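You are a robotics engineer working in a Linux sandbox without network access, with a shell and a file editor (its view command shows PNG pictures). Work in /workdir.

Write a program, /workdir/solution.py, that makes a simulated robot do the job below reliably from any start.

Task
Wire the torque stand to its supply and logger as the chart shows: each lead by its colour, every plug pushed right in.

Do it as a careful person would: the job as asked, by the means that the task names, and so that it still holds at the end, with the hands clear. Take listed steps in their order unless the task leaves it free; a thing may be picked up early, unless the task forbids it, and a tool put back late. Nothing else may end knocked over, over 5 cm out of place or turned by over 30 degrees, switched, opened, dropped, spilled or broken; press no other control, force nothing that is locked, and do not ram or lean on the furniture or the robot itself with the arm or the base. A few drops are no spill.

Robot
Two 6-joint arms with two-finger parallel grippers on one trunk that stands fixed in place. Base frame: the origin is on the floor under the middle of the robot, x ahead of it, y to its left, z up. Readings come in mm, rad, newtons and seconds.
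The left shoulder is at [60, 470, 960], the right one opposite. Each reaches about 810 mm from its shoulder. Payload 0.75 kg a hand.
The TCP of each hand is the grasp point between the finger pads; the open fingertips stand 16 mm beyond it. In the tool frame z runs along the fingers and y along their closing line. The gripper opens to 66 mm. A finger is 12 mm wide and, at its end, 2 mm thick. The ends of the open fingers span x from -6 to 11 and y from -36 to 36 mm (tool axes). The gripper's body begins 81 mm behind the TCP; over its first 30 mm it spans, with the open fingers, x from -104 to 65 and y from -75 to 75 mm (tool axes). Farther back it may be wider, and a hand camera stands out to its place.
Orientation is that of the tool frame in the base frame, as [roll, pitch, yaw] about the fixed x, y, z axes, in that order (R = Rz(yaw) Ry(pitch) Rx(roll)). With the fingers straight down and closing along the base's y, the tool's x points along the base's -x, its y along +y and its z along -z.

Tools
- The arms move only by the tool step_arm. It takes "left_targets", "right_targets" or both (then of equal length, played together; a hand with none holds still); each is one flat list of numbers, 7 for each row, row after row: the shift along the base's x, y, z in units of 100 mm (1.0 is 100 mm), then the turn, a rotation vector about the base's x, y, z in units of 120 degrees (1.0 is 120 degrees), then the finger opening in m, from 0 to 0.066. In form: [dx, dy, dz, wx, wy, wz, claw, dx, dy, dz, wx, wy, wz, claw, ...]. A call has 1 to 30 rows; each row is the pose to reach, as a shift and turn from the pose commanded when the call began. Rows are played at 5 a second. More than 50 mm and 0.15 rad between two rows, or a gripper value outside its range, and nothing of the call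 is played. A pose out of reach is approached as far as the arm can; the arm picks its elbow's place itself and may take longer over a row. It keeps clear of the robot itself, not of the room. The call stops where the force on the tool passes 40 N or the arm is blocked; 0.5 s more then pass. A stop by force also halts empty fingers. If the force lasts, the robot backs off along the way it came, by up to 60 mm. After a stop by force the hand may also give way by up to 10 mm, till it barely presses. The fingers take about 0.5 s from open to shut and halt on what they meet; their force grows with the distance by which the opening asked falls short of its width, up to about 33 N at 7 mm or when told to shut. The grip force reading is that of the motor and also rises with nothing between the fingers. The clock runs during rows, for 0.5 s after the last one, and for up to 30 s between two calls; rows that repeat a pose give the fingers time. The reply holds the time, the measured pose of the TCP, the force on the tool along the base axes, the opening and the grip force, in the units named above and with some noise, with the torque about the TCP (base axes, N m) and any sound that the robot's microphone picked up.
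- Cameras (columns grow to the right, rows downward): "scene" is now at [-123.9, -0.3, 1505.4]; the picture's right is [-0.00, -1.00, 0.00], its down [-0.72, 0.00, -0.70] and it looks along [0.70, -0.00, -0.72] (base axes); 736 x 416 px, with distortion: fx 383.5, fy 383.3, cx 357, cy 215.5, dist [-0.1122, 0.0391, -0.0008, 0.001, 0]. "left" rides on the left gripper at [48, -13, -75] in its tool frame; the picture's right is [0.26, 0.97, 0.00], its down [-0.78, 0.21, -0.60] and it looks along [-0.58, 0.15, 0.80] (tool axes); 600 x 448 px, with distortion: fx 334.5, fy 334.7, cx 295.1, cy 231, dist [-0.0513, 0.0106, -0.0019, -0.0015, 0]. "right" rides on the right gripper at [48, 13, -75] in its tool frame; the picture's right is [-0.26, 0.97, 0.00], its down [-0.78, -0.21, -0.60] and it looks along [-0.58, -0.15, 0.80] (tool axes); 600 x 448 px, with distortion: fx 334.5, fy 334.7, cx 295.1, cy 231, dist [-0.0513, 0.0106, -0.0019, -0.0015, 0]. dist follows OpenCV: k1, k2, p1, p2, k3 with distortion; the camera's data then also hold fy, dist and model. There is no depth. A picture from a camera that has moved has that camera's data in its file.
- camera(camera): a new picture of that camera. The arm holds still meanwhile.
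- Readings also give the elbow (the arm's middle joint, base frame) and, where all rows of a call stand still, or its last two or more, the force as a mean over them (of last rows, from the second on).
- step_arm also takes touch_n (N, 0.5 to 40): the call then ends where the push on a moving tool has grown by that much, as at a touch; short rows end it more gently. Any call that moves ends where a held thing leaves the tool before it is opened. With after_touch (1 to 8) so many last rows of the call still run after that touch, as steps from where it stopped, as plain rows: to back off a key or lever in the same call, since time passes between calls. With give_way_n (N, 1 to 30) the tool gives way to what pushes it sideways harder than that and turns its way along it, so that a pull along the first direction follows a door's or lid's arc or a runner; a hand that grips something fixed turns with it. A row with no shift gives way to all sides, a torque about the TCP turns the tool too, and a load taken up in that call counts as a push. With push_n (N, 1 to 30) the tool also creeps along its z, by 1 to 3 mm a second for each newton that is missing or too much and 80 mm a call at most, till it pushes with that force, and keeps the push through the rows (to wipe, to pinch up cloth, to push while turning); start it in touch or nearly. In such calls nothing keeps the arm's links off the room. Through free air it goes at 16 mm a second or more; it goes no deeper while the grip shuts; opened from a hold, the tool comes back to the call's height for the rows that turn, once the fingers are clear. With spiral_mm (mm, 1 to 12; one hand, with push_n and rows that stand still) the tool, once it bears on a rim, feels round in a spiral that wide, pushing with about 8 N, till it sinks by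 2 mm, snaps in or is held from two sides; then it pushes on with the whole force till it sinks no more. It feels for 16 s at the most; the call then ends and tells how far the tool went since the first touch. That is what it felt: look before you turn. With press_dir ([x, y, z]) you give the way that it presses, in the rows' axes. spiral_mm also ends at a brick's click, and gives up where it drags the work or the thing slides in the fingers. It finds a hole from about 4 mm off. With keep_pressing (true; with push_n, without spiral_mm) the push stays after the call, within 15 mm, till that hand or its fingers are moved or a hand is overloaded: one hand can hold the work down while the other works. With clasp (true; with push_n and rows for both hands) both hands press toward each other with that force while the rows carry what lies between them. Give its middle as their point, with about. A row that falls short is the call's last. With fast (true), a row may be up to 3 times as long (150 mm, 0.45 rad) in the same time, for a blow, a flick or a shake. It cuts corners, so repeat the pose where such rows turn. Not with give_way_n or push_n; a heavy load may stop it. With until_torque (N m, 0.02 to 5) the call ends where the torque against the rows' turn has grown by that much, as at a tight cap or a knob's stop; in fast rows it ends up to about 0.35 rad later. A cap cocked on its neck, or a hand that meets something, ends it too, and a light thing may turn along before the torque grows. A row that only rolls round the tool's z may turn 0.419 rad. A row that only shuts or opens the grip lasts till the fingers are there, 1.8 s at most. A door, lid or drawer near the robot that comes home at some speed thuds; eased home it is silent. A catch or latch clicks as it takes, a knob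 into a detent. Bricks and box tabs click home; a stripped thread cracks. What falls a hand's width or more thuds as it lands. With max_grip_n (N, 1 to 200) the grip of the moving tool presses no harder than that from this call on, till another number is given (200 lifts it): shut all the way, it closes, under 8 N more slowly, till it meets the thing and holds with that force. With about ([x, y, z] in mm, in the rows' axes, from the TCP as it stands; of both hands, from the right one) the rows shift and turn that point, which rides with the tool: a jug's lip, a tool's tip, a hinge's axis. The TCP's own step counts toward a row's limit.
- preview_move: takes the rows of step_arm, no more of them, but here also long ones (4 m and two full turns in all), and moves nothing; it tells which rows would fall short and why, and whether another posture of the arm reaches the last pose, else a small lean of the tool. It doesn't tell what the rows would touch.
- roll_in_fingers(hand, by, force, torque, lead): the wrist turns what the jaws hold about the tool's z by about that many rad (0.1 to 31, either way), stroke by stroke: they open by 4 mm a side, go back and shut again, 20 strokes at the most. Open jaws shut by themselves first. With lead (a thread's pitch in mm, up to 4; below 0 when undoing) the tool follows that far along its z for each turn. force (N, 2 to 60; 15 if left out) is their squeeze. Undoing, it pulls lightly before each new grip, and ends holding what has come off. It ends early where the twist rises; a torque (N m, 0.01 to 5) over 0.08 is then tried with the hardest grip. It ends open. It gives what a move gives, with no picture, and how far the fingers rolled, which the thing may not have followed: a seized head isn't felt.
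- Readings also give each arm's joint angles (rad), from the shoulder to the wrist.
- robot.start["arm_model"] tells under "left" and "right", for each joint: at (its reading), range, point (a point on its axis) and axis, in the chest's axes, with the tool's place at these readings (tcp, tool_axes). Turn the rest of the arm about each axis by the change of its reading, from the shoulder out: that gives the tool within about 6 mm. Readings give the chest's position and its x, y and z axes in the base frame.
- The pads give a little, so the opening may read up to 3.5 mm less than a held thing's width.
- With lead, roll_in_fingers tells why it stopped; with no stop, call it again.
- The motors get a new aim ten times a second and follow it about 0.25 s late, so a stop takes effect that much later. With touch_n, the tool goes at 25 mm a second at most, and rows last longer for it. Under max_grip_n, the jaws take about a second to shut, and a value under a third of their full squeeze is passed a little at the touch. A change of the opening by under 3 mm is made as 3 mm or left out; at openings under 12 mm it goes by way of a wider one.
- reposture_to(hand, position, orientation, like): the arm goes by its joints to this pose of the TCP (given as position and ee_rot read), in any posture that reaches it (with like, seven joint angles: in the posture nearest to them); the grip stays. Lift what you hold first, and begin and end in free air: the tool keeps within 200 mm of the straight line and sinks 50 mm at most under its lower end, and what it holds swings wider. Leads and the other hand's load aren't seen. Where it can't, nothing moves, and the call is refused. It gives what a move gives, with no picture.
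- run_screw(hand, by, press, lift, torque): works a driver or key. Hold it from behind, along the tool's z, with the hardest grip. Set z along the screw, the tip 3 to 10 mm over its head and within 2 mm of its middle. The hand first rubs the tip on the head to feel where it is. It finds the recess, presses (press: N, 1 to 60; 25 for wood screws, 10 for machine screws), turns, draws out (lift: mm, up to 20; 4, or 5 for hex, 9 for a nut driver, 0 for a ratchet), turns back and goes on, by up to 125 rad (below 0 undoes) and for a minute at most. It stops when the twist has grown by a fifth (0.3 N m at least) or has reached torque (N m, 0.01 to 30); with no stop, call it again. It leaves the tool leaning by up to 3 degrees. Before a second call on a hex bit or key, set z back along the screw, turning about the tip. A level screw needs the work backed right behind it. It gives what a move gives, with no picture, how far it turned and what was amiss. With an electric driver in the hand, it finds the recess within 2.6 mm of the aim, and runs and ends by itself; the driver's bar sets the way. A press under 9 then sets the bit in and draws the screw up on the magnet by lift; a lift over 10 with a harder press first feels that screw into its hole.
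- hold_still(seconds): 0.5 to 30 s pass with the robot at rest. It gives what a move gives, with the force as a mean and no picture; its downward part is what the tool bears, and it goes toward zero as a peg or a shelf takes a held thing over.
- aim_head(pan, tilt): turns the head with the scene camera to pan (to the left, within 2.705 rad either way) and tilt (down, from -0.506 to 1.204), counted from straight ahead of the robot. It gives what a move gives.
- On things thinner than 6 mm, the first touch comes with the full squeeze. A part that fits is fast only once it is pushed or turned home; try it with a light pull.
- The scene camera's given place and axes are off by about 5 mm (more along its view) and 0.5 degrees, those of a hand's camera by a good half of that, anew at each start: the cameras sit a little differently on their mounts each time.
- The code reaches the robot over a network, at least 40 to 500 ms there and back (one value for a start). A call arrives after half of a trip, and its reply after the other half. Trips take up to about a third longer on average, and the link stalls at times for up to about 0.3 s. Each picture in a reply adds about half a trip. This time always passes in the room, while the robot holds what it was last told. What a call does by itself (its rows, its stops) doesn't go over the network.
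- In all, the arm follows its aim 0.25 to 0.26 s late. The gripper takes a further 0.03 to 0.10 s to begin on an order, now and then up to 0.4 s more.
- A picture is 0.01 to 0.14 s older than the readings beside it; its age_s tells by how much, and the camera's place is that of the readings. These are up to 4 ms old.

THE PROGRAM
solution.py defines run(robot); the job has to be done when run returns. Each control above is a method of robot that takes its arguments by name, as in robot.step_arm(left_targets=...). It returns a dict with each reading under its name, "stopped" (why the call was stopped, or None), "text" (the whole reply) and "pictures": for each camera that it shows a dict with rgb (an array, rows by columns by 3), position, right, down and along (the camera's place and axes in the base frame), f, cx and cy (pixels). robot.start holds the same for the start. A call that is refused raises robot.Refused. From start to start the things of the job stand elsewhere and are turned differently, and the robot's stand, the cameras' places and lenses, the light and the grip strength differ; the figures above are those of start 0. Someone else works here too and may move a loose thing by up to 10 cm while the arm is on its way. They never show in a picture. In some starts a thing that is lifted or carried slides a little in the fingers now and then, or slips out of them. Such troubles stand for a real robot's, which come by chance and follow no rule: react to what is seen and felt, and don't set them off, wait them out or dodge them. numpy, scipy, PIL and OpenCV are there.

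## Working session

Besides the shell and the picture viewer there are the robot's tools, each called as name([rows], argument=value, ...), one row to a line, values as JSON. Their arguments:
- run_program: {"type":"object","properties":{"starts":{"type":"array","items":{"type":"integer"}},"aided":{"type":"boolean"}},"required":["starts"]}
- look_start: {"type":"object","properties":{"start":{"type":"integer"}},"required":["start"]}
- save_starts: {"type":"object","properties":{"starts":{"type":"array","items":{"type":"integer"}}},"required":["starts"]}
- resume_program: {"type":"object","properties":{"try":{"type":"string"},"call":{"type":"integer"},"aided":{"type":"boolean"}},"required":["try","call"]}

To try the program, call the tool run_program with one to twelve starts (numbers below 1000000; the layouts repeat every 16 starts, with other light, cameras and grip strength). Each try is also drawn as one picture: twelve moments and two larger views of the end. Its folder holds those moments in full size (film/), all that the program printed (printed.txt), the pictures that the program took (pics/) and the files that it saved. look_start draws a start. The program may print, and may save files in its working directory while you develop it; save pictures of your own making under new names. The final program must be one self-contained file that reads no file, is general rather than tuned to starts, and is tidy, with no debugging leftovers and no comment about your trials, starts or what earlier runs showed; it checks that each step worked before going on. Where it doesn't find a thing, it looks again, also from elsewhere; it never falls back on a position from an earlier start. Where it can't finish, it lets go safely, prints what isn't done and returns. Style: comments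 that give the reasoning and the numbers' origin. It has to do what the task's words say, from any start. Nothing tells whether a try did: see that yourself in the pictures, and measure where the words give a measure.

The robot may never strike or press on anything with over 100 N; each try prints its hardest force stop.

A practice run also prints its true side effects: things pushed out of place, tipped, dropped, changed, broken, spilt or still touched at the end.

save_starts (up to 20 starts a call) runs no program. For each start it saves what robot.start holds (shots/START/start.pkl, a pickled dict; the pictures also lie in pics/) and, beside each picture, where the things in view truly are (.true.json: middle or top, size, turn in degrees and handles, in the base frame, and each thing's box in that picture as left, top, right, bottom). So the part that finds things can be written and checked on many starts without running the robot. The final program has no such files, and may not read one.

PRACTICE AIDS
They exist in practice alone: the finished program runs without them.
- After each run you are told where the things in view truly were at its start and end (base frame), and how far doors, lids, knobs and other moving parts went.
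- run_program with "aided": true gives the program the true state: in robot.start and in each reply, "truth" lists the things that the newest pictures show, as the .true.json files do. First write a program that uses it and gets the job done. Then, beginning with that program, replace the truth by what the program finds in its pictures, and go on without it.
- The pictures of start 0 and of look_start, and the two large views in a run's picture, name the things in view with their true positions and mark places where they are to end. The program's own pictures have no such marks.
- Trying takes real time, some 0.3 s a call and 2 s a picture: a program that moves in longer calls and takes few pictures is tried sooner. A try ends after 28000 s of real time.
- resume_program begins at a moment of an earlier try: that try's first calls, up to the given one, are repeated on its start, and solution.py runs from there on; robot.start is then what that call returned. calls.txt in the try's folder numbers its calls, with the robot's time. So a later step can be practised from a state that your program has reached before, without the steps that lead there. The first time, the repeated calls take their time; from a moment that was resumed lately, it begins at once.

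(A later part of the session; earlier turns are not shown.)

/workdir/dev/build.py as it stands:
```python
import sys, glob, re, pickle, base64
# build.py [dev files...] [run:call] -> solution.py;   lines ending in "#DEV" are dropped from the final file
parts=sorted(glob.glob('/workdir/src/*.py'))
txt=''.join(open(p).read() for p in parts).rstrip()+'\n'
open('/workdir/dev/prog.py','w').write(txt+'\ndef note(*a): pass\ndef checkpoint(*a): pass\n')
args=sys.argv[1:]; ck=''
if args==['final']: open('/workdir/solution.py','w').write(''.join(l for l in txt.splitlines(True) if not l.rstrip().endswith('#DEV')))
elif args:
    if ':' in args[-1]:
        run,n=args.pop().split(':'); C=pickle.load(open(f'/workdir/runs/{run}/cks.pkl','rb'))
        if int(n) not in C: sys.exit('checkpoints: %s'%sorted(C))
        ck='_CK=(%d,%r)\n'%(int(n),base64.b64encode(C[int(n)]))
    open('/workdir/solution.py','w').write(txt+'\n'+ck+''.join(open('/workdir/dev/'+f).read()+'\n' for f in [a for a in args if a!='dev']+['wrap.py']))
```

```bash
cd /workdir; ls src; wc -l src/*; python3 dev/build.py dev && wc -l solution.py; cat src/90_job*
```

```text
10_head.py
20_geom.py
30_arm.py
40_boxes.py
45_clear.py
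50_calib.py
70_plugs.py
75_cords.py
80_plan.py
85_hand.py
90_job.py
    70 src/10_head.py
   185 src/20_geom.py
   180 src/30_arm.py
   114 src/40_boxes.py
    99 src/45_clear.py
    97 src/50_calib.py
   313 src/70_plugs.py
    73 src/75_cords.py
   105 src/80_plan.py
   406 src/85_hand.py
   403 src/90_job.py
  2045 total
2092 solution.py


# ---------------------------------------------------------------- the job

CORD_REACH = {colour: 520.0 if colour == "black" else 380.0 for colour in CHART}     # the cords' lengths less 60 mm
HEAD_POSES = ((0.0, 0.85), (0.25, 1.0), (-0.25, 1.0), (0.0, 0.7))                     # pan and tilt
ORDER = ("black", "blue", "yellow", "red", "white")     # from the middle outward: each cord lies on the earlier ones
PATIENCE = 8                # steps in a row on one lead; two or three are usual
MOST_STEPS = 80             # four times as many as a smooth job has


class LoosePlug:
    """A plug that the head sees, with what the hands have learnt of it while it lay there."""

    def __init__(self, colour, seen):
        self.colour, self.seen, self.pose = colour, seen, seen
        self.doubt = 0.0            # that it is a plug at all
        self.setbacks = 0


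class Job:
    def __init__(self, robot):
        self.robot = robot
        self.arms = [Arm(robot, hand) for hand in ("left", "right")]
        self.room = None
        self.head_error = Pose()
        self.known = []                             # every LoosePlug so far
        self.steps = Counter()                      # spent on wiring each lead
        self.layings = Counter()                    # spent on laying it in each lane
        self.laid = {}                              # the lane that it was carried all the way to
        self.misled = Counter()                     # how often in a row a hand found no plug where the head saw one
        self.fumbles = Counter()                    # how often in a row it found one but didn't get it
        self.fetches = Counter()                    # spent on getting at its plugs
        self.snapped = set()                        # the sockets that were heard to take their plug
        self.done = set()                           # those of them whose plug was right in at the last look
        self.reviews = Counter()                    # spent on a socket that was in doubt
        self.pinched = {colour: [] for colour in CHART}         # where each cord was taken so far

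    def head_view(self, pan, tilt):
        self.robot.aim_head(pan=pan, tilt=tilt)
        view = View(self.robot.camera(camera="scene")["pictures"]["scene"])
        view.pose = view.pose @ self.head_error
        return view

    def prepare(self):
        """Find the boxes, and calibrate the arms and then the head on them."""
        for arm in self.arms:
            arm.move([arm.parking], learn=False)
            arm.settle_command()
        for pan, tilt in HEAD_POSES:
            view = self.head_view(pan, tilt)
            row = find_row(view)
            if row is not None:
                break
        else:
            raise Trouble("the boxes were not found")
        calibration = Calibration(self.arms, row)
        self.room = calibration.room
        for arm in self.arms:
            good = calibrate(arm, calibration)
            self.park([arm])
            note(arm.hand, 'views', good, max(m.std() for m in calibration.misfits(calibration.values)))  #DEV
            if good < 5:
                raise Trouble(f"the {arm.hand} camera did not make out the panels")
        self.head_error = view.pose.inverse() @ self.room.row @ row.inverse() @ view.pose

    # ---- what there is to do

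    def open_sockets(self, colour):
        return [name for name in CHART[colour] if name not in self.room.filled]

    def anchors(self, colour):
        """Where the cord leaves those of a lead's plugs that are in."""
        return [self.room.socket(name)(-PLUG_LENGTH * X) for name in CHART[colour] if name in self.room.filled]

    def loose_plugs(self, view, colour):
        """As many plugs of a colour as are still out, the likeliest of those that the head sees."""
        found = []
        for seen in plugs_from_head(view, colour, self.room):
            same = [plug for plug in self.known
                    if plug.colour == colour and abs(wrap(plug.seen.yaw - seen.pose.yaw)) < 0.3
                    and norm(body_middle(plug.seen) - body_middle(seen.pose)) < 7]
            if not same:
                self.known.append(LoosePlug(colour, seen.pose))
            plug = (same or self.known)[-1]
            # The cord that hangs from a socket is nearer to the head, and can look as thick as a plug.
            hanging = any(norm(body_middle(seen.pose) - anchor) < 60 for anchor in self.anchors(colour))
            found.append((seen.score - plug.doubt - 0.3 * hanging, plug))
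        found.sort(key=lambda pair: -pair[0])
        return [plug for trust, plug in found[:len(self.open_sockets(colour))] if trust > 0.5]

    def tasks(self, colour, plugs):
        """Which plug goes where. Seen from behind, the left plug takes the left socket, or the cord would loop."""
        sockets = sorted(self.open_sockets(colour), key=lambda name: self.room.socket(name).p[1])
        if len(plugs) < 2:
            return list(product(plugs, sockets))
        left = plugs[0].pose.R[:, 1] + plugs[1].pose.R[:, 1]
        return list(zip(sorted(plugs, key=lambda plug: plug.pose.p @ left), sockets))

    def plugging_grasps(self, arm, colour, name):
        fitting = {grasp.tilt: roll_to_plug(arm, grasp.load, colour, name, self.room) is not None
                   for grasp in PLUGGING_GRASPS if not grasp.roll and not grasp.skew}
        return [grasp for grasp in PLUGGING_GRASPS if fitting[grasp.tilt]]

    def way(self, plug, name):
        """The cost and the arm of the best way to get on with a plug, or None. If need be, it is shifted first."""
        for shifting in (False, True):
            ways = []
            for arm in self.arms:
                grasps = SHIFTING_GRASPS if shifting else self.plugging_grasps(arm, plug.colour, name)
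                grasp = best_grasp(arm, plug.pose, grasps, self.room)
                if grasp:
                    reach = norm(self.room.socket(name).p - arm.chain.points[1])
                    ways.append((shifting + grasp.cost + reach / 1000, arm))
            if ways:
                return min(ways, key=lambda way: way[0])
        return None

    def options(self, colour, view):
        """All that could be done next for a lead, each as its cost and a function that does it."""
        # A bright cord can look like a plug all along its length.
        plugs = self.loose_plugs(view, colour) if self.misled[colour] < 3 else []
        for plug, name in self.tasks(colour, plugs):
            way, setbacks = self.way(plug, name), max(plug.setbacks, self.fumbles[colour])
            front = -self.room.row.inverse()(body_middle(plug.pose))[0]
            note(' ', colour, self.room.row.inverse()(body_middle(plug.pose))[:2], '%.0f' % np.degrees(plug.pose.yaw), name, way and '%.2f %s' % (way[0], way[1].hand), plug.setbacks)  #DEV
            if way:
                # A plug at the bench's edge could be swept off. Else the socket far from the lane goes first,
                # or the cord would come down on its own second plug.
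                urgency = 1.5 * ramp(front, BENCH_FRONT - 30, BENCH_FRONT - 10) + 0.8 * name.startswith("STAND")
                yield 0.3 * way[0] + 0.6 * setbacks ** 2 - urgency, partial(self.handle, way[1], plug, name, view)
            if not way or setbacks > 1:
                yield 4.5, partial(self.fetch, colour, view, plug, plugs)
        if len(plugs) < len(self.open_sockets(colour)):
            yield 5.0, partial(self.fetch, colour, view, None, plugs)

    def lane(self, colour):
        """A lead waits in the rear lane until the front one is free. Wired from there, it would drag round a box."""
        earlier = [other for other in ORDER[:ORDER.index(colour)] if SIDES.get(other) == SIDES[colour]]
        return REAR_LANE if any(map(self.open_sockets, earlier)) else FRONT_LANE

    def needs_laying(self, colour, view):
        lane = self.lane(colour)
        if self.steps[colour] or self.layings[colour, lane] >= PATIENCE:
            return False
        places = [self.room.row.inverse()(plug.pose.p) for plug in self.loose_plugs(view, colour)]
        astray = [y * SIDES[colour] < 270 or (lane == FRONT_LANE and x > -45) for x, y, _ in places]
        return self.laid.get(colour) != lane or not places or any(astray)

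    def next_step(self, view):
        first = min(filter(self.open_sockets, ORDER), key=lambda colour: self.steps[colour] // PATIENCE)
        for colour, side in SIDES.items():
            if side == SIDES.get(first, side) and self.needs_laying(colour, view):
                return partial(self.clear_away, colour, view)
        self.steps[first] += 1
        return min(self.options(first, view), key=lambda option: option[0])[1]

    # ---- doing it

    def seen_cord(self, colour, view):
        """A lead's places and steps as the head sees them, and a price in mm on each place that was pinched before."""
        places, steps = cord_from_head(view, colour, self.room.row)
        tried = sum(60.0 * (np.linalg.norm(places - place, axis=1) < 25) for place in self.pinched[colour])
        return places, steps, tried

    def nearest_first(self, place):
        return sorted(self.arms, key=lambda arm: norm(place - arm.chain.points[1]))

    def clear_away(self, colour, view):
        """Lay a lead in its lane. If there is no hold near its bend, first draw it toward the free strip's middle."""
        room, side, (x, y, yaw) = self.room, SIDES[colour], self.lane(colour)
        lane = room.row @ flat_pose(x, y * side, 0, yaw * side)
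        self.layings[colour, self.lane(colour)] += 1
        places, steps, tried = self.seen_cord(colour, view)
        ends = [plug.pose.p for plug in self.loose_plugs(view, colour)] or [places[steps.getnnz(1).argmax()]]
        from_ends = along_cord(places, steps, *ends)
        from_bend = np.abs(from_ends - HALF_LEAD)
        bend = places[from_bend < from_bend.min() + 20].mean(0)
        heading = bend - places[from_ends >= 0].mean(0)
        lead = flat_pose(*bend[:2], room.bench, np.arctan2(heading[1], heading[0]))
        inward = room.row.R[:, 0] * np.sign(-BENCH_FRONT / 2 - room.row.inverse()(bend)[0])
        for i in np.argsort(from_bend + 0.7 * tried)[:np.sum(from_ends > 70):5]:
            spot = spot_among(places, places[i], 14, room.row.R[:, 0], room.bench)
            at_bend = from_bend[i] < 50
            route = laying_route(lead, lane) if at_bend else drawing_route(inward * (30 + 0.6 * from_bend[i]))
            for arm in self.nearest_first(places[i]):
                # The head's picture may be some millimetres off.
                if all(cord_grip(arm, spot.shifted(-error * inward), route, room) for error in (5, 0)):
                    note('== lay', colour, arm.hand, room.row.inverse()(places[i]), from_ends[i], np.degrees(spot.yaw), np.degrees(lead.yaw), len(route))  #DEV
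                    self.pinched[colour].append(places[i])
                    self.laid[colour] = None
                    return self.lay(arm, colour, spot, route) if at_bend else draw(arm, colour, spot, route, room)
        raise Trouble(f"no hold on the {colour} cord")

    def lay(self, arm, colour, spot, route):
        """Carry a lead to its lane, and again if a half has gone over the bench's edge: it would drag the rest along."""
        grip = pinch(arm, colour, spot, route, self.room)
        for _ in range(3):
            carry(arm, grip, route)
            if not reaches_edge(self.head_view(*HEAD_POSES[0]), colour, self.room.row):
                break
        let_go(arm)
        self.laid[colour] = self.lane(colour)

    def resting_place(self, arm, colour, name, view):
        """The grip's pose for laying the held plug on bare mat, where it can be taken for its socket."""
        room, here = self.room, arm.grip() @ arm.load
        takers = [(other, self.plugging_grasps(other, colour, name)[:3]) for other in self.arms]
        spots = [room.row @ flat_pose(x, y, BODY_WIDTH / 2, yaw) @ Pose((GRIP_AT, 0, 0))
                 for x in (-75, -100, -125) for y in range(-350, 351, 25) for yaw in np.arange(-5, 7) * np.pi / 6]
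        around = np.c_[grid(np.arange(-36, 10, 4), np.arange(-20, 21, 4)), np.full(132, -4)]
        busy = clutter(view, np.array([spot(around) for spot in spots]))
        # The cord is stiff: drawn along it follows, but pushed back it shoves its loop about.
        costs = [15 * share + norm(spot.p - here.p) / 400 + abs(wrap(spot.yaw - here.yaw)) / 4
                 + max(0, (here.p - spot.p) @ here.R[:, 0]) / 100 + norm(spot.p - room.socket(name).p) / 600
                 for spot, share in zip(spots, busy)]
        for i in np.argsort(costs):
            if all(norm(spots[i].p - anchor) < CORD_REACH[colour] for anchor in self.anchors(colour)):
                grip = spots[i].shifted(Z) @ arm.load.inverse()
                # The cord may turn the plug a little once it is let go.
                if can_take(arm, grip, room) and any(
                        all(best_grasp(other, spots[i] @ flat_pose(0, 0, 0, by), grasps, room) for by in (-0.2, 0.2))
                        for other, grasps in takers):
                    note('rest at', room.row.inverse()(spots[i].p), np.degrees(spots[i].yaw), busy[i])  #DEV
                    return grip
        raise Trouble(f"no place to lay the {colour} plug")

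    def handle(self, arm, plug, name, bench_view):
        colour, room = plug.colour, self.room
        note('==', colour, arm.hand, name, room.row.inverse()(body_middle(plug.pose)), np.degrees(plug.pose.yaw))  #DEV
        plug.setbacks += 1
        self.misled[colour] += 1
        view, grasp = inspect(arm, plug, self.plugging_grasps(arm, colour, name) + SHIFTING_GRASPS, room)
        self.misled[colour] = 0
        self.fumbles[colour] += 1
        pick(arm, colour, plug.pose, grasp, view, room)
        self.fumbles[colour] = 0
        checkpoint(self, 'held')  #DEV
        self.deliver(arm, colour, name, bench_view)

    def deliver(self, arm, colour, name, bench_view):
        """Take the held plug to its socket, or else to a place from where that can be done."""
        room = self.room
        roll = roll_to_plug(arm, arm.load, colour, name, room)
        if roll is not None:
            try:
                Insertion(arm, colour, name, roll, room).run()
                room.filled[name] = colour
                let_go(arm)
                return self.check(arm, name)
            except Trouble as trouble:
                if not holds(arm):
                    room.filled[name] = colour          # it may have stayed in the socket; a review will tell
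                    raise
                print(f"{trouble}; laying it down again")
        put_down(arm, self.resting_place(arm, colour, name, bench_view), room)

    def check(self, arm, name):
        """Make sure by ear and eye that a plug is right in, and push it again if not. One that is gone is loose."""
        colour, room = self.room.filled[name], self.room
        self.done.discard(name)
        # A seated plug's gap reads under 1.5 mm, rarely up to 2; that of one held up by the socket's catch, 3 or more.
        for pushes_left, limit in ((2, 1.5), (1, 2.3), (0, 2.3)):
            if "snap" in arm.sounds:
                self.snapped.add(name)
            arm.sounds = ""
            gap = seat_gap(arm.look(), colour, name, room)
            if gap is None:
                self.emptied(name)
                raise Trouble(f"the {colour} plug is not in {name}")
            if name in self.snapped and gap < limit:
                return self.done.add(name)
            if pushes_left:
                press_from_behind(arm, colour, name, gap, name in self.snapped, room)
        raise Trouble(f"the {colour} plug doesn't go right into {name}")

    def emptied(self, name):
        del self.room.filled[name]
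        self.snapped.discard(name)
        self.done.discard(name)

    def arm_over(self, name, near):
        """Bring a hand over the plug in a socket: of those that can work it, the nearest to the socket `near`."""
        colour, load = self.room.filled[name], PLUGGING_GRASPS[0].load
        for arm in self.nearest_first(self.room.socket(near).p):
            roll = roll_to_plug(arm, load, colour, name, self.room)
            if roll is not None:
                self.park(other for other in self.arms if other is not arm)
                grip = pin_at(self.room.socket(name), PINS[colour][0], colour, roll) @ load.inverse()
                arm.claw = WIDE
                travel(arm, arm.joints_for(grip @ Pose((0, 0, -40))), self.room, 3)
                return arm
        raise Trouble(f"no hand gets at {name}")

    def review(self, name):
        """Go and check a plug once more, as work on its neighbours may have pulled at it."""
        self.check(self.arm_over(name, name), name)

    def haul_up(self, name, view):
        """Bring a lead's lost end onto the bench: pull out its other plug, lift the lead clear and plug in again."""
        colour = self.room.filled[name]
        arm = self.arm_over(name, self.open_sockets(colour)[0])
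        note('== haul', colour, name)  #DEV
        self.done.discard(name)
        pull_out(arm, colour, name, self.room)
        self.emptied(name)
        hoist(arm, CORD_REACH[colour] + 160, self.room)
        self.deliver(arm, colour, name, view)

    def fetch(self, colour, view, plug, seen):
        """Draw a plug that is hidden or hemmed in out into the open by its cord."""
        room = self.room
        self.misled[colour] = self.fumbles[colour] = 0
        if plug:
            plug.doubt += 0.15      # a true plug will be somewhere else afterward
        places, steps, tried = self.seen_cord(colour, view)
        ends = self.anchors(colour) + [other.pose.p for other in seen if other is not plug]
        from_other = along_cord(places, steps, ends[0] if ends else places[steps.getnnz(1).argmax()])
        lost = plug.pose.p if plug else places[from_other.argmax()]
        self.fetches[colour] += 1
        # A plug that hangs over the bench's edge would pull a drawn cord right back.
        if self.anchors(colour) and (room.row.inverse()(lost)[0] < 20 - BENCH_FRONT or self.fetches[colour] % 4 == 0):
            return self.haul_up(next(name for name in CHART[colour] if name in room.filled), view)
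        from_lost = along_cord(places, steps, lost)
        if plug:
            # Where the lead's halves touch, the tracing cuts across. What lies right behind the plug is its own half.
            behind = plug.pose.inverse()(places)
            own = np.abs(behind[:, 1]) < np.minimum(-0.2 * behind[:, 0], 20)
            from_other = np.where(own, np.maximum(from_other, CORD_REACH[colour] - from_lost), from_other)
        headings = np.array([turn(Z * yaw)[:, 0] for yaw in np.arange(12) * np.pi / 6])
        for i in np.argsort(from_lost + tried)[::6]:
            here, near = places[i], np.linalg.norm(places - places[i], axis=1) < 14
            # Near a plugged end the cord is in the air.
            in_air = any(norm(here - end) < 80 for end in self.anchors(colour))
            if in_air or from_lost[i] < (PLUG_LENGTH + 8 if plug else 10):
                continue
            direction = (from_lost[near] - from_lost[near].mean()) @ (places[near] - here)
            spot = cord_spot(here, -direction, room.bench)
            # Away from the lost end and toward the middle of the free strip, but no farther than a plugged end allows.
            goals = here + 85 * headings
            merit = -headings @ spot.R[:, 0] - ramp(np.abs(room.row.inverse()(goals)[:, 0] + 130), 30, 80) * 2
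            merit -= sum(2 * (np.linalg.norm(goals - end, axis=1) > max(from_other[i], norm(here - end)))
                         for end in self.anchors(colour))
            for k in np.argsort(-merit)[:np.sum(merit > 0.2)]:
                for arm in self.nearest_first(here):
                    if cord_grip(arm, spot, drawing_route(goals[k] - here), room):
                        note('== fetch', colour, arm.hand, room.row.inverse()(here), from_lost[i], room.row.inverse()(goals[k]))  #DEV
                        self.pinched[colour].append(here)
                        return draw(arm, colour, spot, drawing_route(goals[k] - here), room)
        raise Trouble(f"no hold on the {colour} cord")

    def park(self, arms):
        """Empty the hands and take them out of the way. What is still held is first lowered to the bench."""
        for arm in arms:
            for _ in range(3):
                try:
                    if arm.claw == SHUT and arm.width > 1.5:
                        arm.feel(arm.grip().shifted(Z * min(self.room.bench + 5 - arm.grip().p[2], 0)))
                    if arm.claw < WIDE:
                        let_go(arm)
                    if np.abs(arm.q - arm.parking).max() > 0.1:
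                        park(arm, self.room)
                    break
                except (Trouble, self.robot.Refused) as trouble:
                    print(f"{trouble}; trying again")
                    arm.load = None

    def attempt(self, step):
        try:
            step()
        except (Trouble, self.robot.Refused) as trouble:
            print(f"{trouble}; looking again")
            return False
        return True

    def work(self):
        failures = rounds = 0
        for _ in range(MOST_STEPS):
            checkpoint(self, 'loop')  #DEV
            doubtful = [name for name in self.room.filled if name not in self.done and self.reviews[name] < 3]
            if doubtful:
                self.reviews[doubtful[0]] += 1
                self.attempt(partial(self.review, doubtful[0]))
            elif len(self.room.filled) < len(SOCKETS):
                view = self.head_view(*HEAD_POSES[failures % len(HEAD_POSES)])
                failures = 0 if self.attempt(self.next_step(view)) else failures + 1
            else:
                rounds += 1
                if all([self.attempt(partial(self.review, name)) for name in SOCKETS]) or rounds == 3:
                    break
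            self.park(self.arms)
        self.park(self.arms)


def run(robot):
    job = Job(robot)
    try:
        job.prepare()
        job.work()
    except (Trouble, robot.Refused) as trouble:
        print(trouble)
    missing = [name for name in SOCKETS if name not in job.done]
    print("not wired: " + ", ".join(missing) if missing else "all five leads are wired")
```

```bash
cd /workdir; cat src/85_hand.py; cat src/75_cords.py
```

```text
# ---------------------------------------------------------------- taking and laying down a plug

HELD_WIDTH = 11.8           # what the opening reads on a plug's body, the pads giving a little


def holds(arm):
    return bool(arm.claw == SHUT and abs(arm.width - HELD_WIDTH) < 1.5)


def is_covered(view, colour, plug):
    """Whether another lead's cord lies on a plug's body."""
    spots = np.c_[grid(np.arange(-22, 0, 1.5), (-2.5, 0, 2.5)), np.full(45, 4.0)]
    rgb, mat = np.nan_to_num(view.sample(view.project(plug(spots)))), mat_brightness(view)
    foreign = likeness(rgb, colour, mat) < 0.3
    # Black has to be darker than the fingers' shade, and white lighter than the plug's sheen.
    levels = {"black": 0.5, "white": 1.4}
    return any(np.sum(foreign & (likeness(rgb, other, mat * levels.get(other, 1)) > 0.7)) >= 6 for other in CHART)


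def lies_by_its_mate(view, colour, plug):
    """Whether the lead's other plug lies so close that a finger would land on its flat top."""
    top, chance = np.c_[grid(np.arange(-19, -6, 3), (10, 12, 14, 16)), np.full(20, 6.0)], near_likeness(view, colour)
    return any(np.mean(view.sample(view.project(plug(top * [1, side, 1])), chance) > 0.6) > 0.6 for side in (1, -1))


def landing(view, arm, colour, plug, grasp, room):
    """How far along a plug from the grip the fingers can come down without meeting a cord.

    One picture doesn't tell how high a cord is, so all of the fingers' last 32 mm of way has to look free.
    """
    own = [plug(piece) for piece in plug_pieces(colour)] + fingers_in(view)
    swept = np.array(list(product((-5, 0, 5), (-14, -11, -8, -4, 0, 4, 8, 11, 14), np.arange(-32, 0, 5))))
    offsets = np.array([0, 6, -6, 12, -12, 18, -18, 24, -24, 30, -30])
    busy = clutter(view, np.array([grasp.on(plug @ Pose(offset * X))(swept) for offset in offsets]), own)
    note('landing', busy)  #DEV
    # Coming from the pin's side shoves a cord to the rear, where it does no harm.
    order = offsets[np.argsort(busy + 0.0006 * np.abs(offsets) + 0.02 * (offsets < 0))]
    return next((offset for offset in order if can_take(arm, grasp.on(plug @ Pose(offset * X)), room)), 0)


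def sight_load(arm, colour):
    """Look how the plug sits in the fingers. Gives the picture."""
    if not holds(arm):
        raise Trouble(f"the {colour} plug is not between the fingers")
    view = arm.look()
    grip = arm.grip(view.q)
    before = grip @ arm.load
    # The outline tells distance and pitch weakly, so both stay as they were unless another pose fits clearly better.
    # Of a black plug less than half shows against the black fingers, so that one has to have slid a good deal.
    fit = fit_plug(view, colour, before, [2.5, 1.5, 2.5, 0.03, 0.01, 0.02], held=True, keep_range=True)
    first = fit  #DEV
    moved = norm((body_middle(fit.pose) - body_middle(before)) @ grip.R[:, ::2])
    if moved > 2 or fit.share < (0.25 if colour == "black" else 0.55):
        slips = product((0, -4, 4, -8, 8), (0, 0.2, -0.2, 0.4, -0.4))
    else:
        slips = [] if colour == "black" else [(0, 0), (0, 0.15)]
    to_beat = fit.share + 0.12
    for slide, pitch in slips:
        guess = before @ Pose((slide - GRIP_AT, 0, 0), turn(Y * pitch)) @ Pose(GRIP_AT * X)
        other = fit_plug(view, colour, guess, [2.5, 1.5, 0.6, 0.1, 0.1, 0.02], held=True)
        if other.share > to_beat:
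            fit, to_beat = other, other.share
    fit is first or note('slid?', first.share, fit.share)  #DEV
    d = before.inverse() @ fit.pose; note('load', d.p, np.degrees(turn_vector(d.R)), fit.share, 'SLID' * (fit is not first and (norm(d.p) > 3 or norm(turn_vector(d.R)) > .1 or colour == 'black')), arm.width)  #DEV
    if fit.share > 0.25:
        # Sideways, the middle between the fingers tells the pin's place as well as the picture does.
        load = grip.inverse() @ fit.pose
        arm.load = load.shifted(-Y * load(PINS[colour][0] * X) / 2)
    return view


def hover_over(arm, grip, room):
    hover = grip @ Pose((0, 0, -HOVER))
    travel(arm, arm.joints_for(hover), room, 3, 40 if norm(hover.p - arm.grip().p) < 50 else 60)
    return arm.look()


def inspect(arm, plug, grasps, room):
    """Hover over a loose plug and correct its pose. Gives the picture and the best of the grasps."""
    arm.claw = WIDE
    for count in range(3):
        grasp = best_grasp(arm, plug.pose, grasps, room)
        if grasp is None:
            raise Trouble(f"the {arm.hand} hand can't get at the {plug.colour} plug")
        view = hover_over(arm, grasp.on(plug.pose), room)
        found = plug_from_hand(view, plug.colour, body_middle(plug.pose), 30, room.bench)
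        if found is None:
            plug.doubt += 0.3 * (count == 0)
            raise Trouble(f"no {plug.colour} plug where one was seen")
        change, plug.pose = plug.pose.inverse() @ found, found
        note('hover', change.p, np.degrees(change.yaw), tuple(grasp))  #DEV
        if norm(change.p) < 15 and abs(change.yaw) < 0.25 and can_take(arm, grasp.on(found), room):
            return view, grasp
    raise Trouble(f"the {plug.colour} plug doesn't keep its place")


def pick(arm, colour, plug, grasp, view, room):
    """Take up the plug that the hand hovers over."""
    paired = lies_by_its_mate(view, colour, plug)
    paired and note('PAIRED')  #DEV
    offset = 0 if paired else landing(view, arm, colour, plug, grasp, room)
    arm.slide(grasp.on(plug @ Pose(offset * X)) @ Pose((0, 0, -24)))
    view = arm.look()
    fit = fit_lying(view, colour, plug, 2)
    note('near', fit.pose.p - plug.p, fit.share, 'z', body_middle(fit.pose)[2] - room.bench, 'offset', offset)  #DEV
    if fit.share < 0.15:
        raise Trouble(f"the {colour} plug has moved")
    plug = lying(fit.pose, view, room.bench)

    # Down beside the plug, and from a landing elsewhere along it, which shoves a crossing cord aside.
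    opening = (WEDGING if paired else NARROW) + 0.01 * abs(grasp.skew)
    arm.set_claw(opening)
    for spot in [plug @ Pose(offset * X), plug][:1 + bool(offset)]:
        if arm.feel(grasp.on(spot, opening * 1000).shifted(2 * Z)) > 5:
            raise Trouble(f"something is in the way beside the {colour} plug")
    arm.slide(grasp.on(plug, opening * 1000), learn=False)
    note('down', arm.grip().p - grasp.on(plug, opening * 1000).p, arm.force)  #DEV
    if abs(grasp.roll) > 0.2 and not paired:
        # A rolled hand can go deeper once its lower finger has come in.
        arm.set_claw(0.016)
        arm.slide(grasp.on(plug, 16), learn=False)
    shut_on(arm, colour, plug, grasp)
    down = arm.grip()
    arm.slide(down @ Pose((0, 0, -45)), learn=False)
    view = sight_load(arm, colour)
    if is_covered(view, colour, arm.grip(view.q) @ arm.load):
        # A cord that is plugged in springs back when it is let go, so the plug is set down to the side of it.
        outward = room.row.R[:, 1] * np.sign(room.row.inverse()(plug.p)[1])
        grips = [down.shifted(aside * outward - front * room.row.R[:, 0])
                 for aside, front in ((55, 10), (40, 40), (-45, 20))]
        arm.feel(next((grip for grip in grips if can_take(arm, grip, room)), down))
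        let_go(arm)
        raise Trouble(f"a cord came up with the {colour} plug")


def shut_on(arm, colour, plug, grasp):
    arm.set_claw(SHUT)
    note('shut', arm.width)  #DEV
    if not holds(arm):
        raise Trouble(f"the fingers missed the {colour} plug or caught a cord with it")
    arm.load = Pose(arm.grip().inverse()(plug(-GRIP_AT * X)) * [1, 0, 1], grasp.load.R) @ Pose(GRIP_AT * X)


def let_go(arm):
    """Open, and draw the fingers back along themselves."""
    arm.relax()
    arm.set_claw(WIDE)
    arm.load = None
    arm.slide(arm.grip() @ Pose((0, 0, -35)), learn=False)


def put_down(arm, grip, room):
    travel(arm, arm.joints_for(grip @ Pose((0, 0, -HOVER))), room, 3)
    arm.slide(grip @ Pose((0, 0, -22)))
    arm.feel(grip)
    let_go(arm)


# ---------------------------------------------------------------- moving a lead by its cord

# A loose lead gets caught under a cord that is plugged in across it. So the four short leads first go to lanes beyond
# the outermost sockets, each on the side of its own box. A lane is the place of the lead's bend in the stand's frame
# and the heading from its plugs to that bend, here for the left side. The front lane is 70 mm from the bench's edge;
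# the rear one slants back beside the box as far as the arms reach.
FRONT_LANE, REAR_LANE = (-125, 575, np.pi / 2), (140, 610, 0.85)
SIDES = {"red": 1, "white": -1, "blue": 1, "yellow": -1}
HALF_LEAD = 258.0           # along a short lead from a plug's face to the bend in its middle


def laying_route(lead, lane):
    """Up until the lead hangs free, then down the lane in an arc round its plugs. Slack would flip it to one side."""
    arc = ((290, 300, 0), (190, 245, 0.1), (110, 195, 0.25), (45, 120, 0.4), (10, 25, 0.45), (0, 8, 0.45))
    return [lane @ Pose((-short, 0, up), turn(-Y * lean)) @ lead.inverse() for short, up, lean in arc]


def drawing_route(pull):
    """Lifted a little on the way, a cord comes over the others and over the bench's edge."""
    return [Pose(part * pull + up * Z) for part, up in ((0.1, 35), (0.5, 50), (1.0, 8))]


def pinch(arm, colour, spot, route, room):
    """Take a cord where the grip of a plug at `spot` would be. Gives the grip's pose."""
    arm.claw = WIDE
    grip = cord_grip(arm, spot, route, room)
    spot = cord_from_hand(hover_over(arm, grip, room), colour, spot, room.bench)
    first = grip  #DEV
    grip = cord_grip(arm, spot, route, room, like=grip)
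    if grip is None:
        raise Trouble(f"the {arm.hand} hand can't get at the {colour} cord")
    arm.claw = SLIT
    arm.slide(grip @ Pose((0, 0, -30)))
    if arm.feel(grip.shifted(2 * Z)) > 5:
        raise Trouble(f"something is in the way beside the {colour} cord")
    # The fingertips have to brush the mat, and far from the panels its height may be 2 mm off.
    for depth in (1, 3.5):
        arm.slide(grip.shifted(-depth * Z), learn=False)
        arm.set_claw(SHUT)
        note('cord', arm.width, arm.grip().p - grip.p, arm.force, 'moved', grip.p - first.p, np.degrees(turn_vector(grip.R @ first.R.T)), 'z', grip.R[:, 2])  #DEV
        if 1.5 < arm.width < 4.5 or holds(arm):            # its plug does as well
            return grip
        if arm.width > 1.5:
            break
        arm.set_claw(SLIT)
    raise Trouble(f"the fingers missed the {colour} cord or caught more than it")


def carry(arm, grip, route):
    """Take a loose lead along a route. At the first place it is given 3 s to stop swinging."""
    path = arm.line(arm.grip() @ Pose((0, 0, -30)))
    arm.move(path + arm.line(route[0] @ grip, path[-1]), rest=15)
    path = arm.line(route[1] @ grip)
    for move in route[2:]:
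        path += arm.line(move @ grip, path[-1])
    arm.move(path)


def draw(arm, colour, spot, route, room):
    """Draw a cord slowly along a route, and no farther once it is taut."""
    grip = pinch(arm, colour, spot, route, room)
    for move in route:
        if arm.feel(move @ grip) > 8 and colour in room.filled.values():
            break
    let_go(arm)


# ---------------------------------------------------------------- plugging in


def panel_shift(view, name, room, hidden=()):
    """How far the marks round a socket lie from where the calibration has them."""
    box = SOCKETS[name][0]
    local = room.boxes[box].inverse()
    known = panel_points(BOXES[box].marks)
    known = known[np.abs(known[:, 1] - local(room.socket(name).p)[1]) < 45]
    # A mark that the plug covers in part has a false middle.
    for piece in hidden:
        known = known[~inside(view.project(room.boxes[box](known)), view.project(piece), 12)]
    marks = dark_marks(view)
    if not len(marks) or not len(known):
        return np.zeros(3)
    eye, rays = local(view.pose.p), view.rays(marks) @ local.R.T
    seen = eye - rays * (eye[0] / np.maximum(rays[:, :1], 1e-3))
    distance, index = cKDTree(seen).query(known)
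    shifts = (seen[index] - known)[distance < 3]
    note('marks', *shifts[:, 1:])  #DEV
    return room.boxes[box].R @ np.median(shifts, 0) if len(shifts) else np.zeros(3)


class Insertion:
    """A held plug and its socket. Places are the pin tip's, in the socket's frame: depth, left and up."""

    def __init__(self, arm, colour, name, roll, room):
        self.arm, self.colour, self.name, self.roll, self.room = arm, colour, name, roll, room
        self.socket, self.pin = room.socket(name), PINS[colour][0]

    def grip(self, depth, left, up, rock=0 * X):
        hole = self.socket @ Pose((0, left, up), turn(rock))
        return pin_at(hole, depth, self.colour, self.roll) @ self.arm.load.inverse()

    @property
    def tip(self):
        return (self.socket.inverse() @ self.arm.grip() @ self.arm.load)(self.pin * X)

    def press(self, force, aside, rock=0 * X):
        done = self.arm.press(self.grip(self.tip[0], *aside, rock), self.socket.p, force * self.socket.R[:, 0])
        note('press', force, self.tip, self.arm.force, self.arm.width, *[np.degrees(turn_vector((self.arm.grip() @ self.grip(0, 0, 0).inverse()).R))] * bool(rock.any()))  #DEV
        return done and self.arm.width > 3

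    def touch(self, aside):
        """Set the pin lightly against the panel, with a run-up that gets all joints moving. Gives the depth."""
        for depth in (-13, -8.5, -4, 1.2):
            self.arm.slide(self.grip(depth, *aside), learn=depth < 0)
            note('step', depth, self.tip, self.arm.force)  #DEV
        for _ in range(4):
            before = self.tip[0]
            if not self.press(7, aside) or self.tip[0] < before + 0.5 or self.tip[0] > 3 > norm(aside):
                break
        return self.tip[0]

    def back_off(self, depth):
        self.arm.relax()
        self.arm.slide(self.arm.grip().shifted((depth - self.tip[0]) * self.socket.R[:, 0]), learn=False)

    def line_up(self):
        """Look at plug and socket together, and feel the panel beside the socket."""
        arm, beside = self.arm, (-6.0 * self.arm.side, 0.0)
        arm.slide(self.grip(-18, *beside))
        view = sight_load(arm, self.colour)
        hidden = [(arm.grip(view.q) @ arm.load)(piece) for piece in plug_pieces(self.colour)[:3]]
        self.socket = self.room.socket(self.name).shifted(panel_shift(view, self.name, self.room, hidden))
        # The camera tells the ray to the pin well, but not how far along it the pin is; the touch does.
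        error = self.touch(beside) - 0.2
        note('RANGE', error)  #DEV
        ray = arm.load(self.pin * X) - (arm.tips.inverse() @ arm.mount).p
        arm.load = arm.load.shifted(-ray * error / (ray @ arm.load.R[:, 0]))

    def push_home(self, aside, snapped=False):
        """Push harder step by step, and once more after the socket's snap. Tells whether the pin has gone in."""
        self.arm.sounds, force, jams = "", 8, 0
        for _ in range(18):
            before = self.tip[0]
            home = "snap" in self.arm.sounds or (snapped and before > self.pin - 1.2)       # a socket snaps only once
            # A socket takes up to 25 N and the joints' friction some more, but the robot backs off at a reading of 40.
            force = min(force + 3 * (norm(self.arm.force) < 27 + min(jams, 4)), 26 if home else 35)
            # A pin that is a few degrees askew jams at the socket's catch, so it is then rocked round.
            rock = 0.0 if home or not jams else 0.08 if holds(self.arm) else 0.05           # about 2 mm at the fingers
            went_on = self.press(force, aside, rock * turn(X * (jams - 1) * np.pi / 2) @ Y)
            depth, off = self.tip[0], norm(self.tip[1:] - aside)
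            jams += force >= 23 and depth < before + 0.8
            # On the rim, or once the plug turns or slides in the fingers, more force would gain nothing.
            if home or not went_on or off > 3.5 or depth > self.pin + 1.5 or (force >= 14 and depth < 1.6):
                break
        return "snap" in self.arm.sounds or (depth > self.pin / 2 and off < 3.5)

    def run(self):
        travel(self.arm, self.arm.joints_for(self.grip(-STAND_OFF, 0, 0)), self.room, 3)
        for _ in range(2):
            sight_load(self.arm, self.colour)
            self.line_up()
            # Where the hole may be. Its height is the less sure, and a miss rules out a millimetre round it.
            places = grid(np.arange(-2, 2.1, 0.25), np.arange(-4, 4.1, 0.25))
            chance = 1 / (1 + (places[:, 0] / 0.7) ** 2 + (places[:, 1] / 1.3) ** 2) ** 2
            covered = np.linalg.norm(places[:, None] - places, axis=2) < 1.0
            for _ in range(5):
                self.back_off(-16)
                aside = places[(covered @ chance).argmax()]
                depth, tried = self.touch(aside), self.tip[1:]
                if depth > 0.5 and self.push_home(tried if depth > 1.5 else aside):
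                    return
                note('MISS', aside, tried)  #DEV
                chance *= 0.05 + ramp(np.linalg.norm(places - tried, axis=1), 0.8, 1.6)
                if self.tip[0] > 3 or not holds(self.arm):
                    break
            self.back_off(-32)
        raise Trouble(f"the {self.colour} plug doesn't go into {self.name}")


def take_in_socket(arm, colour, name, gap, load, room):
    """Shut the fingers on a plug that is in a socket, so that it has the pose `load` between them."""
    roll = roll_to_plug(arm, load, colour, name, room) or 0.0
    plug = pin_at(room.socket(name), PINS[colour][0] - gap, colour, roll)
    grip = plug @ load.inverse()
    arm.slide(grip @ Pose((0, 0, -22)))
    if arm.feel(grip) > 5:
        raise Trouble(f"something is in the way beside the plug in {name}")
    arm.set_claw(SHUT)
    note('behind', arm.width)  #DEV
    arm.load = arm.grip().inverse() @ plug
    return Insertion(arm, colour, name, roll, room)


def press_from_behind(arm, colour, name, gap, snapped, room):
    """Push on a plug that stands off its panel. On the cone the fingers bear on the body's back and can't slide."""
    # 8 mm of finger and 2 to spare behind the body, and 5 mm deeper than on the bench, or they would ride up over it.
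    load = PLUGGING_GRASPS[0].load @ Pose((BODY_LENGTH + 10 - GRIP_AT) * X)
    insertion = take_in_socket(arm, colour, name, gap, load.shifted(-5 * Z), room)
    if arm.width > 3:
        insertion.push_home((0, 0), snapped)
    let_go(arm)


def pull_out(arm, colour, name, room):
    insertion = take_in_socket(arm, colour, name, 0.0, PLUGGING_GRASPS[0].load, room)
    for force in (12, 17, 22, 27, 31) * holds(arm):
        insertion.press(-force, insertion.tip[1:])
        if insertion.tip[0] < 2:
            insertion.back_off(-STAND_OFF)
            if holds(arm):
                return
            break
    let_go(arm)
    raise Trouble(f"the {colour} plug doesn't come out of {name}")


def hoist(arm, height, room):
    """Raise the held plug until its lead hangs free over the front lane, and lower it inward along that lane."""
    path, top, stride = [arm.q], (-130, 450 * arm.side, height), np.array([5, 15, 15])
    for _ in range(80):
        # Sideways only where the arm gets no higher: low down, the lead would sweep over the other cords.
        step = np.clip(top - room.row.inverse()(arm.grip(path[-1]).p), -stride, stride)
        shifts = [room.row.R @ (step * axes) for axes in (X + Z, Y) if norm(step * axes) > 2]
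        path += [q for shift in shifts if (q := arm.joints_beside(path[-1], shift)) is not None][:1]
    arm.move(path, rest=15)         # the lead stops swinging
    for left, up in ((300, 320), (130, 130)):
        shift = room.row((-130, left * arm.side, up)) - arm.grip(path[0]).p
        travel(arm, arm.joints_beside(path[0], shift), room, 3)


def seat_gap(view, colour, name, room):
    """The gap between the panel and the plug in a socket, as far as it shows; None if the socket is empty."""
    home = pin_at(room.socket(name), PINS[colour][0], colour, 0.0)
    home = home.shifted(panel_shift(view, name, room, [home(piece) for piece in plug_pieces(colour)[:2]]))
    guesses = [home @ Pose(-gap * X, turn(X * roll)) for gap in (0, 3, 6, 9) for roll in (0.0, 0.4)]
    spread = [2, 0.5, 0.5, 0.2, 0.04, 0.04]
    fit = max((fit_plug(view, colour, guess, spread, reaches=(5, 3, 2, 1.5)) for guess in guesses),
              key=lambda fit: fit.share)
    # The plug is level with its socket, which tells how far along the camera's ray it is.
    face, eye = home.inverse()([fit.pose.p, view.pose.p])
    gap = face[2] * eye[0] / eye[2] - face[0]
    note('seat', name, gap, fit.share)  #DEV
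    if fit.share > 0.2:
        return max(gap, 0.0)
    hole = view.project(room.socket(name).p)
    return None if any(norm(mark - hole) < 4 for mark in dark_marks(view)) else 0.0


# ---------------------------------------------------------------- seeing cords


def cord_likenesses(view):
    """For each lead an image that is over 1 where the head sees it.

    A cord is under two pixels wide, and the camera smears its hue more than its brightness, so these are judged apart.
    """
    r, g, b = np.moveaxis(np.float32(against_mat(view)[1]), -1, 0)
    bluer, redder = b - g, r - g
    grey = np.abs(bluer - 0.5 * redder) < 0.17
    return {"blue": (bluer - 0.5 * redder) / 0.25, "red": (redder - 1.7 * np.abs(bluer)) / 0.33,
            "yellow": -bluer / 0.22, "white": grey * b / 0.4, "black": grey * (redder > 0.1) * -g / 0.25}


def cord_from_head(view, colour, row):
    """The places on the bench where the head sees a lead, and the lengths of the short steps between them."""
    images = cord_likenesses(view)
    places = row(np.c_[STRIP, np.full(len(STRIP), CORD_RADIUS)])[STRIP[:, 0] > 8 - BENCH_FRONT]
    places = places[view.sample(view.project(places), images[colour]) > 1][::2]
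    if len(places) < 10:
        raise Trouble(f"the {colour} lead is not to be seen")
    lengths = cdist(places, places)
    # A longer step is only taken where the cord may be hidden: under another lead, or beyond the bench's edge.
    a, b = np.nonzero((lengths < 32) | ((minimum_spanning_tree(lengths).toarray() > 0) & (lengths < 140)))
    middles = (places[a] + places[b]) / 2
    good = ((lengths[a, b] < 14) | (view.sample(view.project(middles), np.max(list(images.values()), 0)) > 0.8)
            | (row.inverse()(middles)[:, 0] < 20 - BENCH_FRONT))
    steps = csr_matrix((lengths[a, b][good], (a[good], b[good])), shape=lengths.shape)
    return places, steps.maximum(steps.T)


def reaches_edge(view, colour, row):
    """Whether the head sees a lead on the mat just short of the bench's front edge. A crossing cord covers 12 places."""
    band = STRIP[np.abs(STRIP[:, 0] + BENCH_FRONT - 17) < 6]
    places = row(np.c_[band, np.full(len(band), CORD_RADIUS)])
    note('edge', np.sum(view.sample(view.project(places), cord_likenesses(view)[colour]) > 1))  #DEV
    return np.sum(view.sample(view.project(places), cord_likenesses(view)[colour]) > 1) >= 8


def along_cord(places, steps, *starts):
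    """How far each place is along the cord from the nearest of some starts; -1 where there is no way."""
    lengths = dijkstra(steps, indices=cKDTree(places[:, :2]).query([start[:2] for start in starts])[1]).min(0)
    return np.where(np.isfinite(lengths), lengths, -1.0)


def cord_spot(middle, direction, bench):
    """The pose of a plug whose grip would be at this place of a cord."""
    return flat_pose(*middle[:2], bench + BODY_WIDTH / 2, np.arctan2(direction[1], direction[0])) @ Pose(GRIP_AT * X)


def spot_among(places, aim, reach, toward, bench):
    """The spot on a cord that is seen at some places, from those within reach of one of them."""
    near = places[np.linalg.norm(places - aim, axis=1) < reach, :2]
    direction = np.linalg.svd(near - near.mean(0), full_matrices=False)[2][0]
    return cord_spot(near.mean(0), direction if direction @ toward[:2] > 0 else -direction, bench)


def cord_from_hand(view, colour, spot, bench):
    """A spot on a cord near where the head saw it, and clear of the other leads."""
    aim = spot(-GRIP_AT * X)[:2]
    places = grid(*[np.arange(-45, 46, 1.0)] * 2) + aim
    pixels = view.project(np.c_[places, np.full(len(places), bench + CORD_RADIUS)])
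    seen = {which: view.sample(pixels, near_likeness(view, which)) > 0.6 for which in CHART}
    own = seen.pop(colour)
    if own.sum() < 40:
        raise Trouble(f"no {colour} cord where one was seen")
    space = cKDTree(places[np.any(list(seen.values()), 0) & ~own]).query(places[own])[0]
    # At the height of a plug, the open fingers' backs are 16 mm from the cord.
    best = places[own][(np.linalg.norm(places[own] - aim, axis=1) - 7 * np.minimum(space, 16)).argmin()]
    return spot_among(places[own], best, 11, spot.R[:, 0], bench)
```

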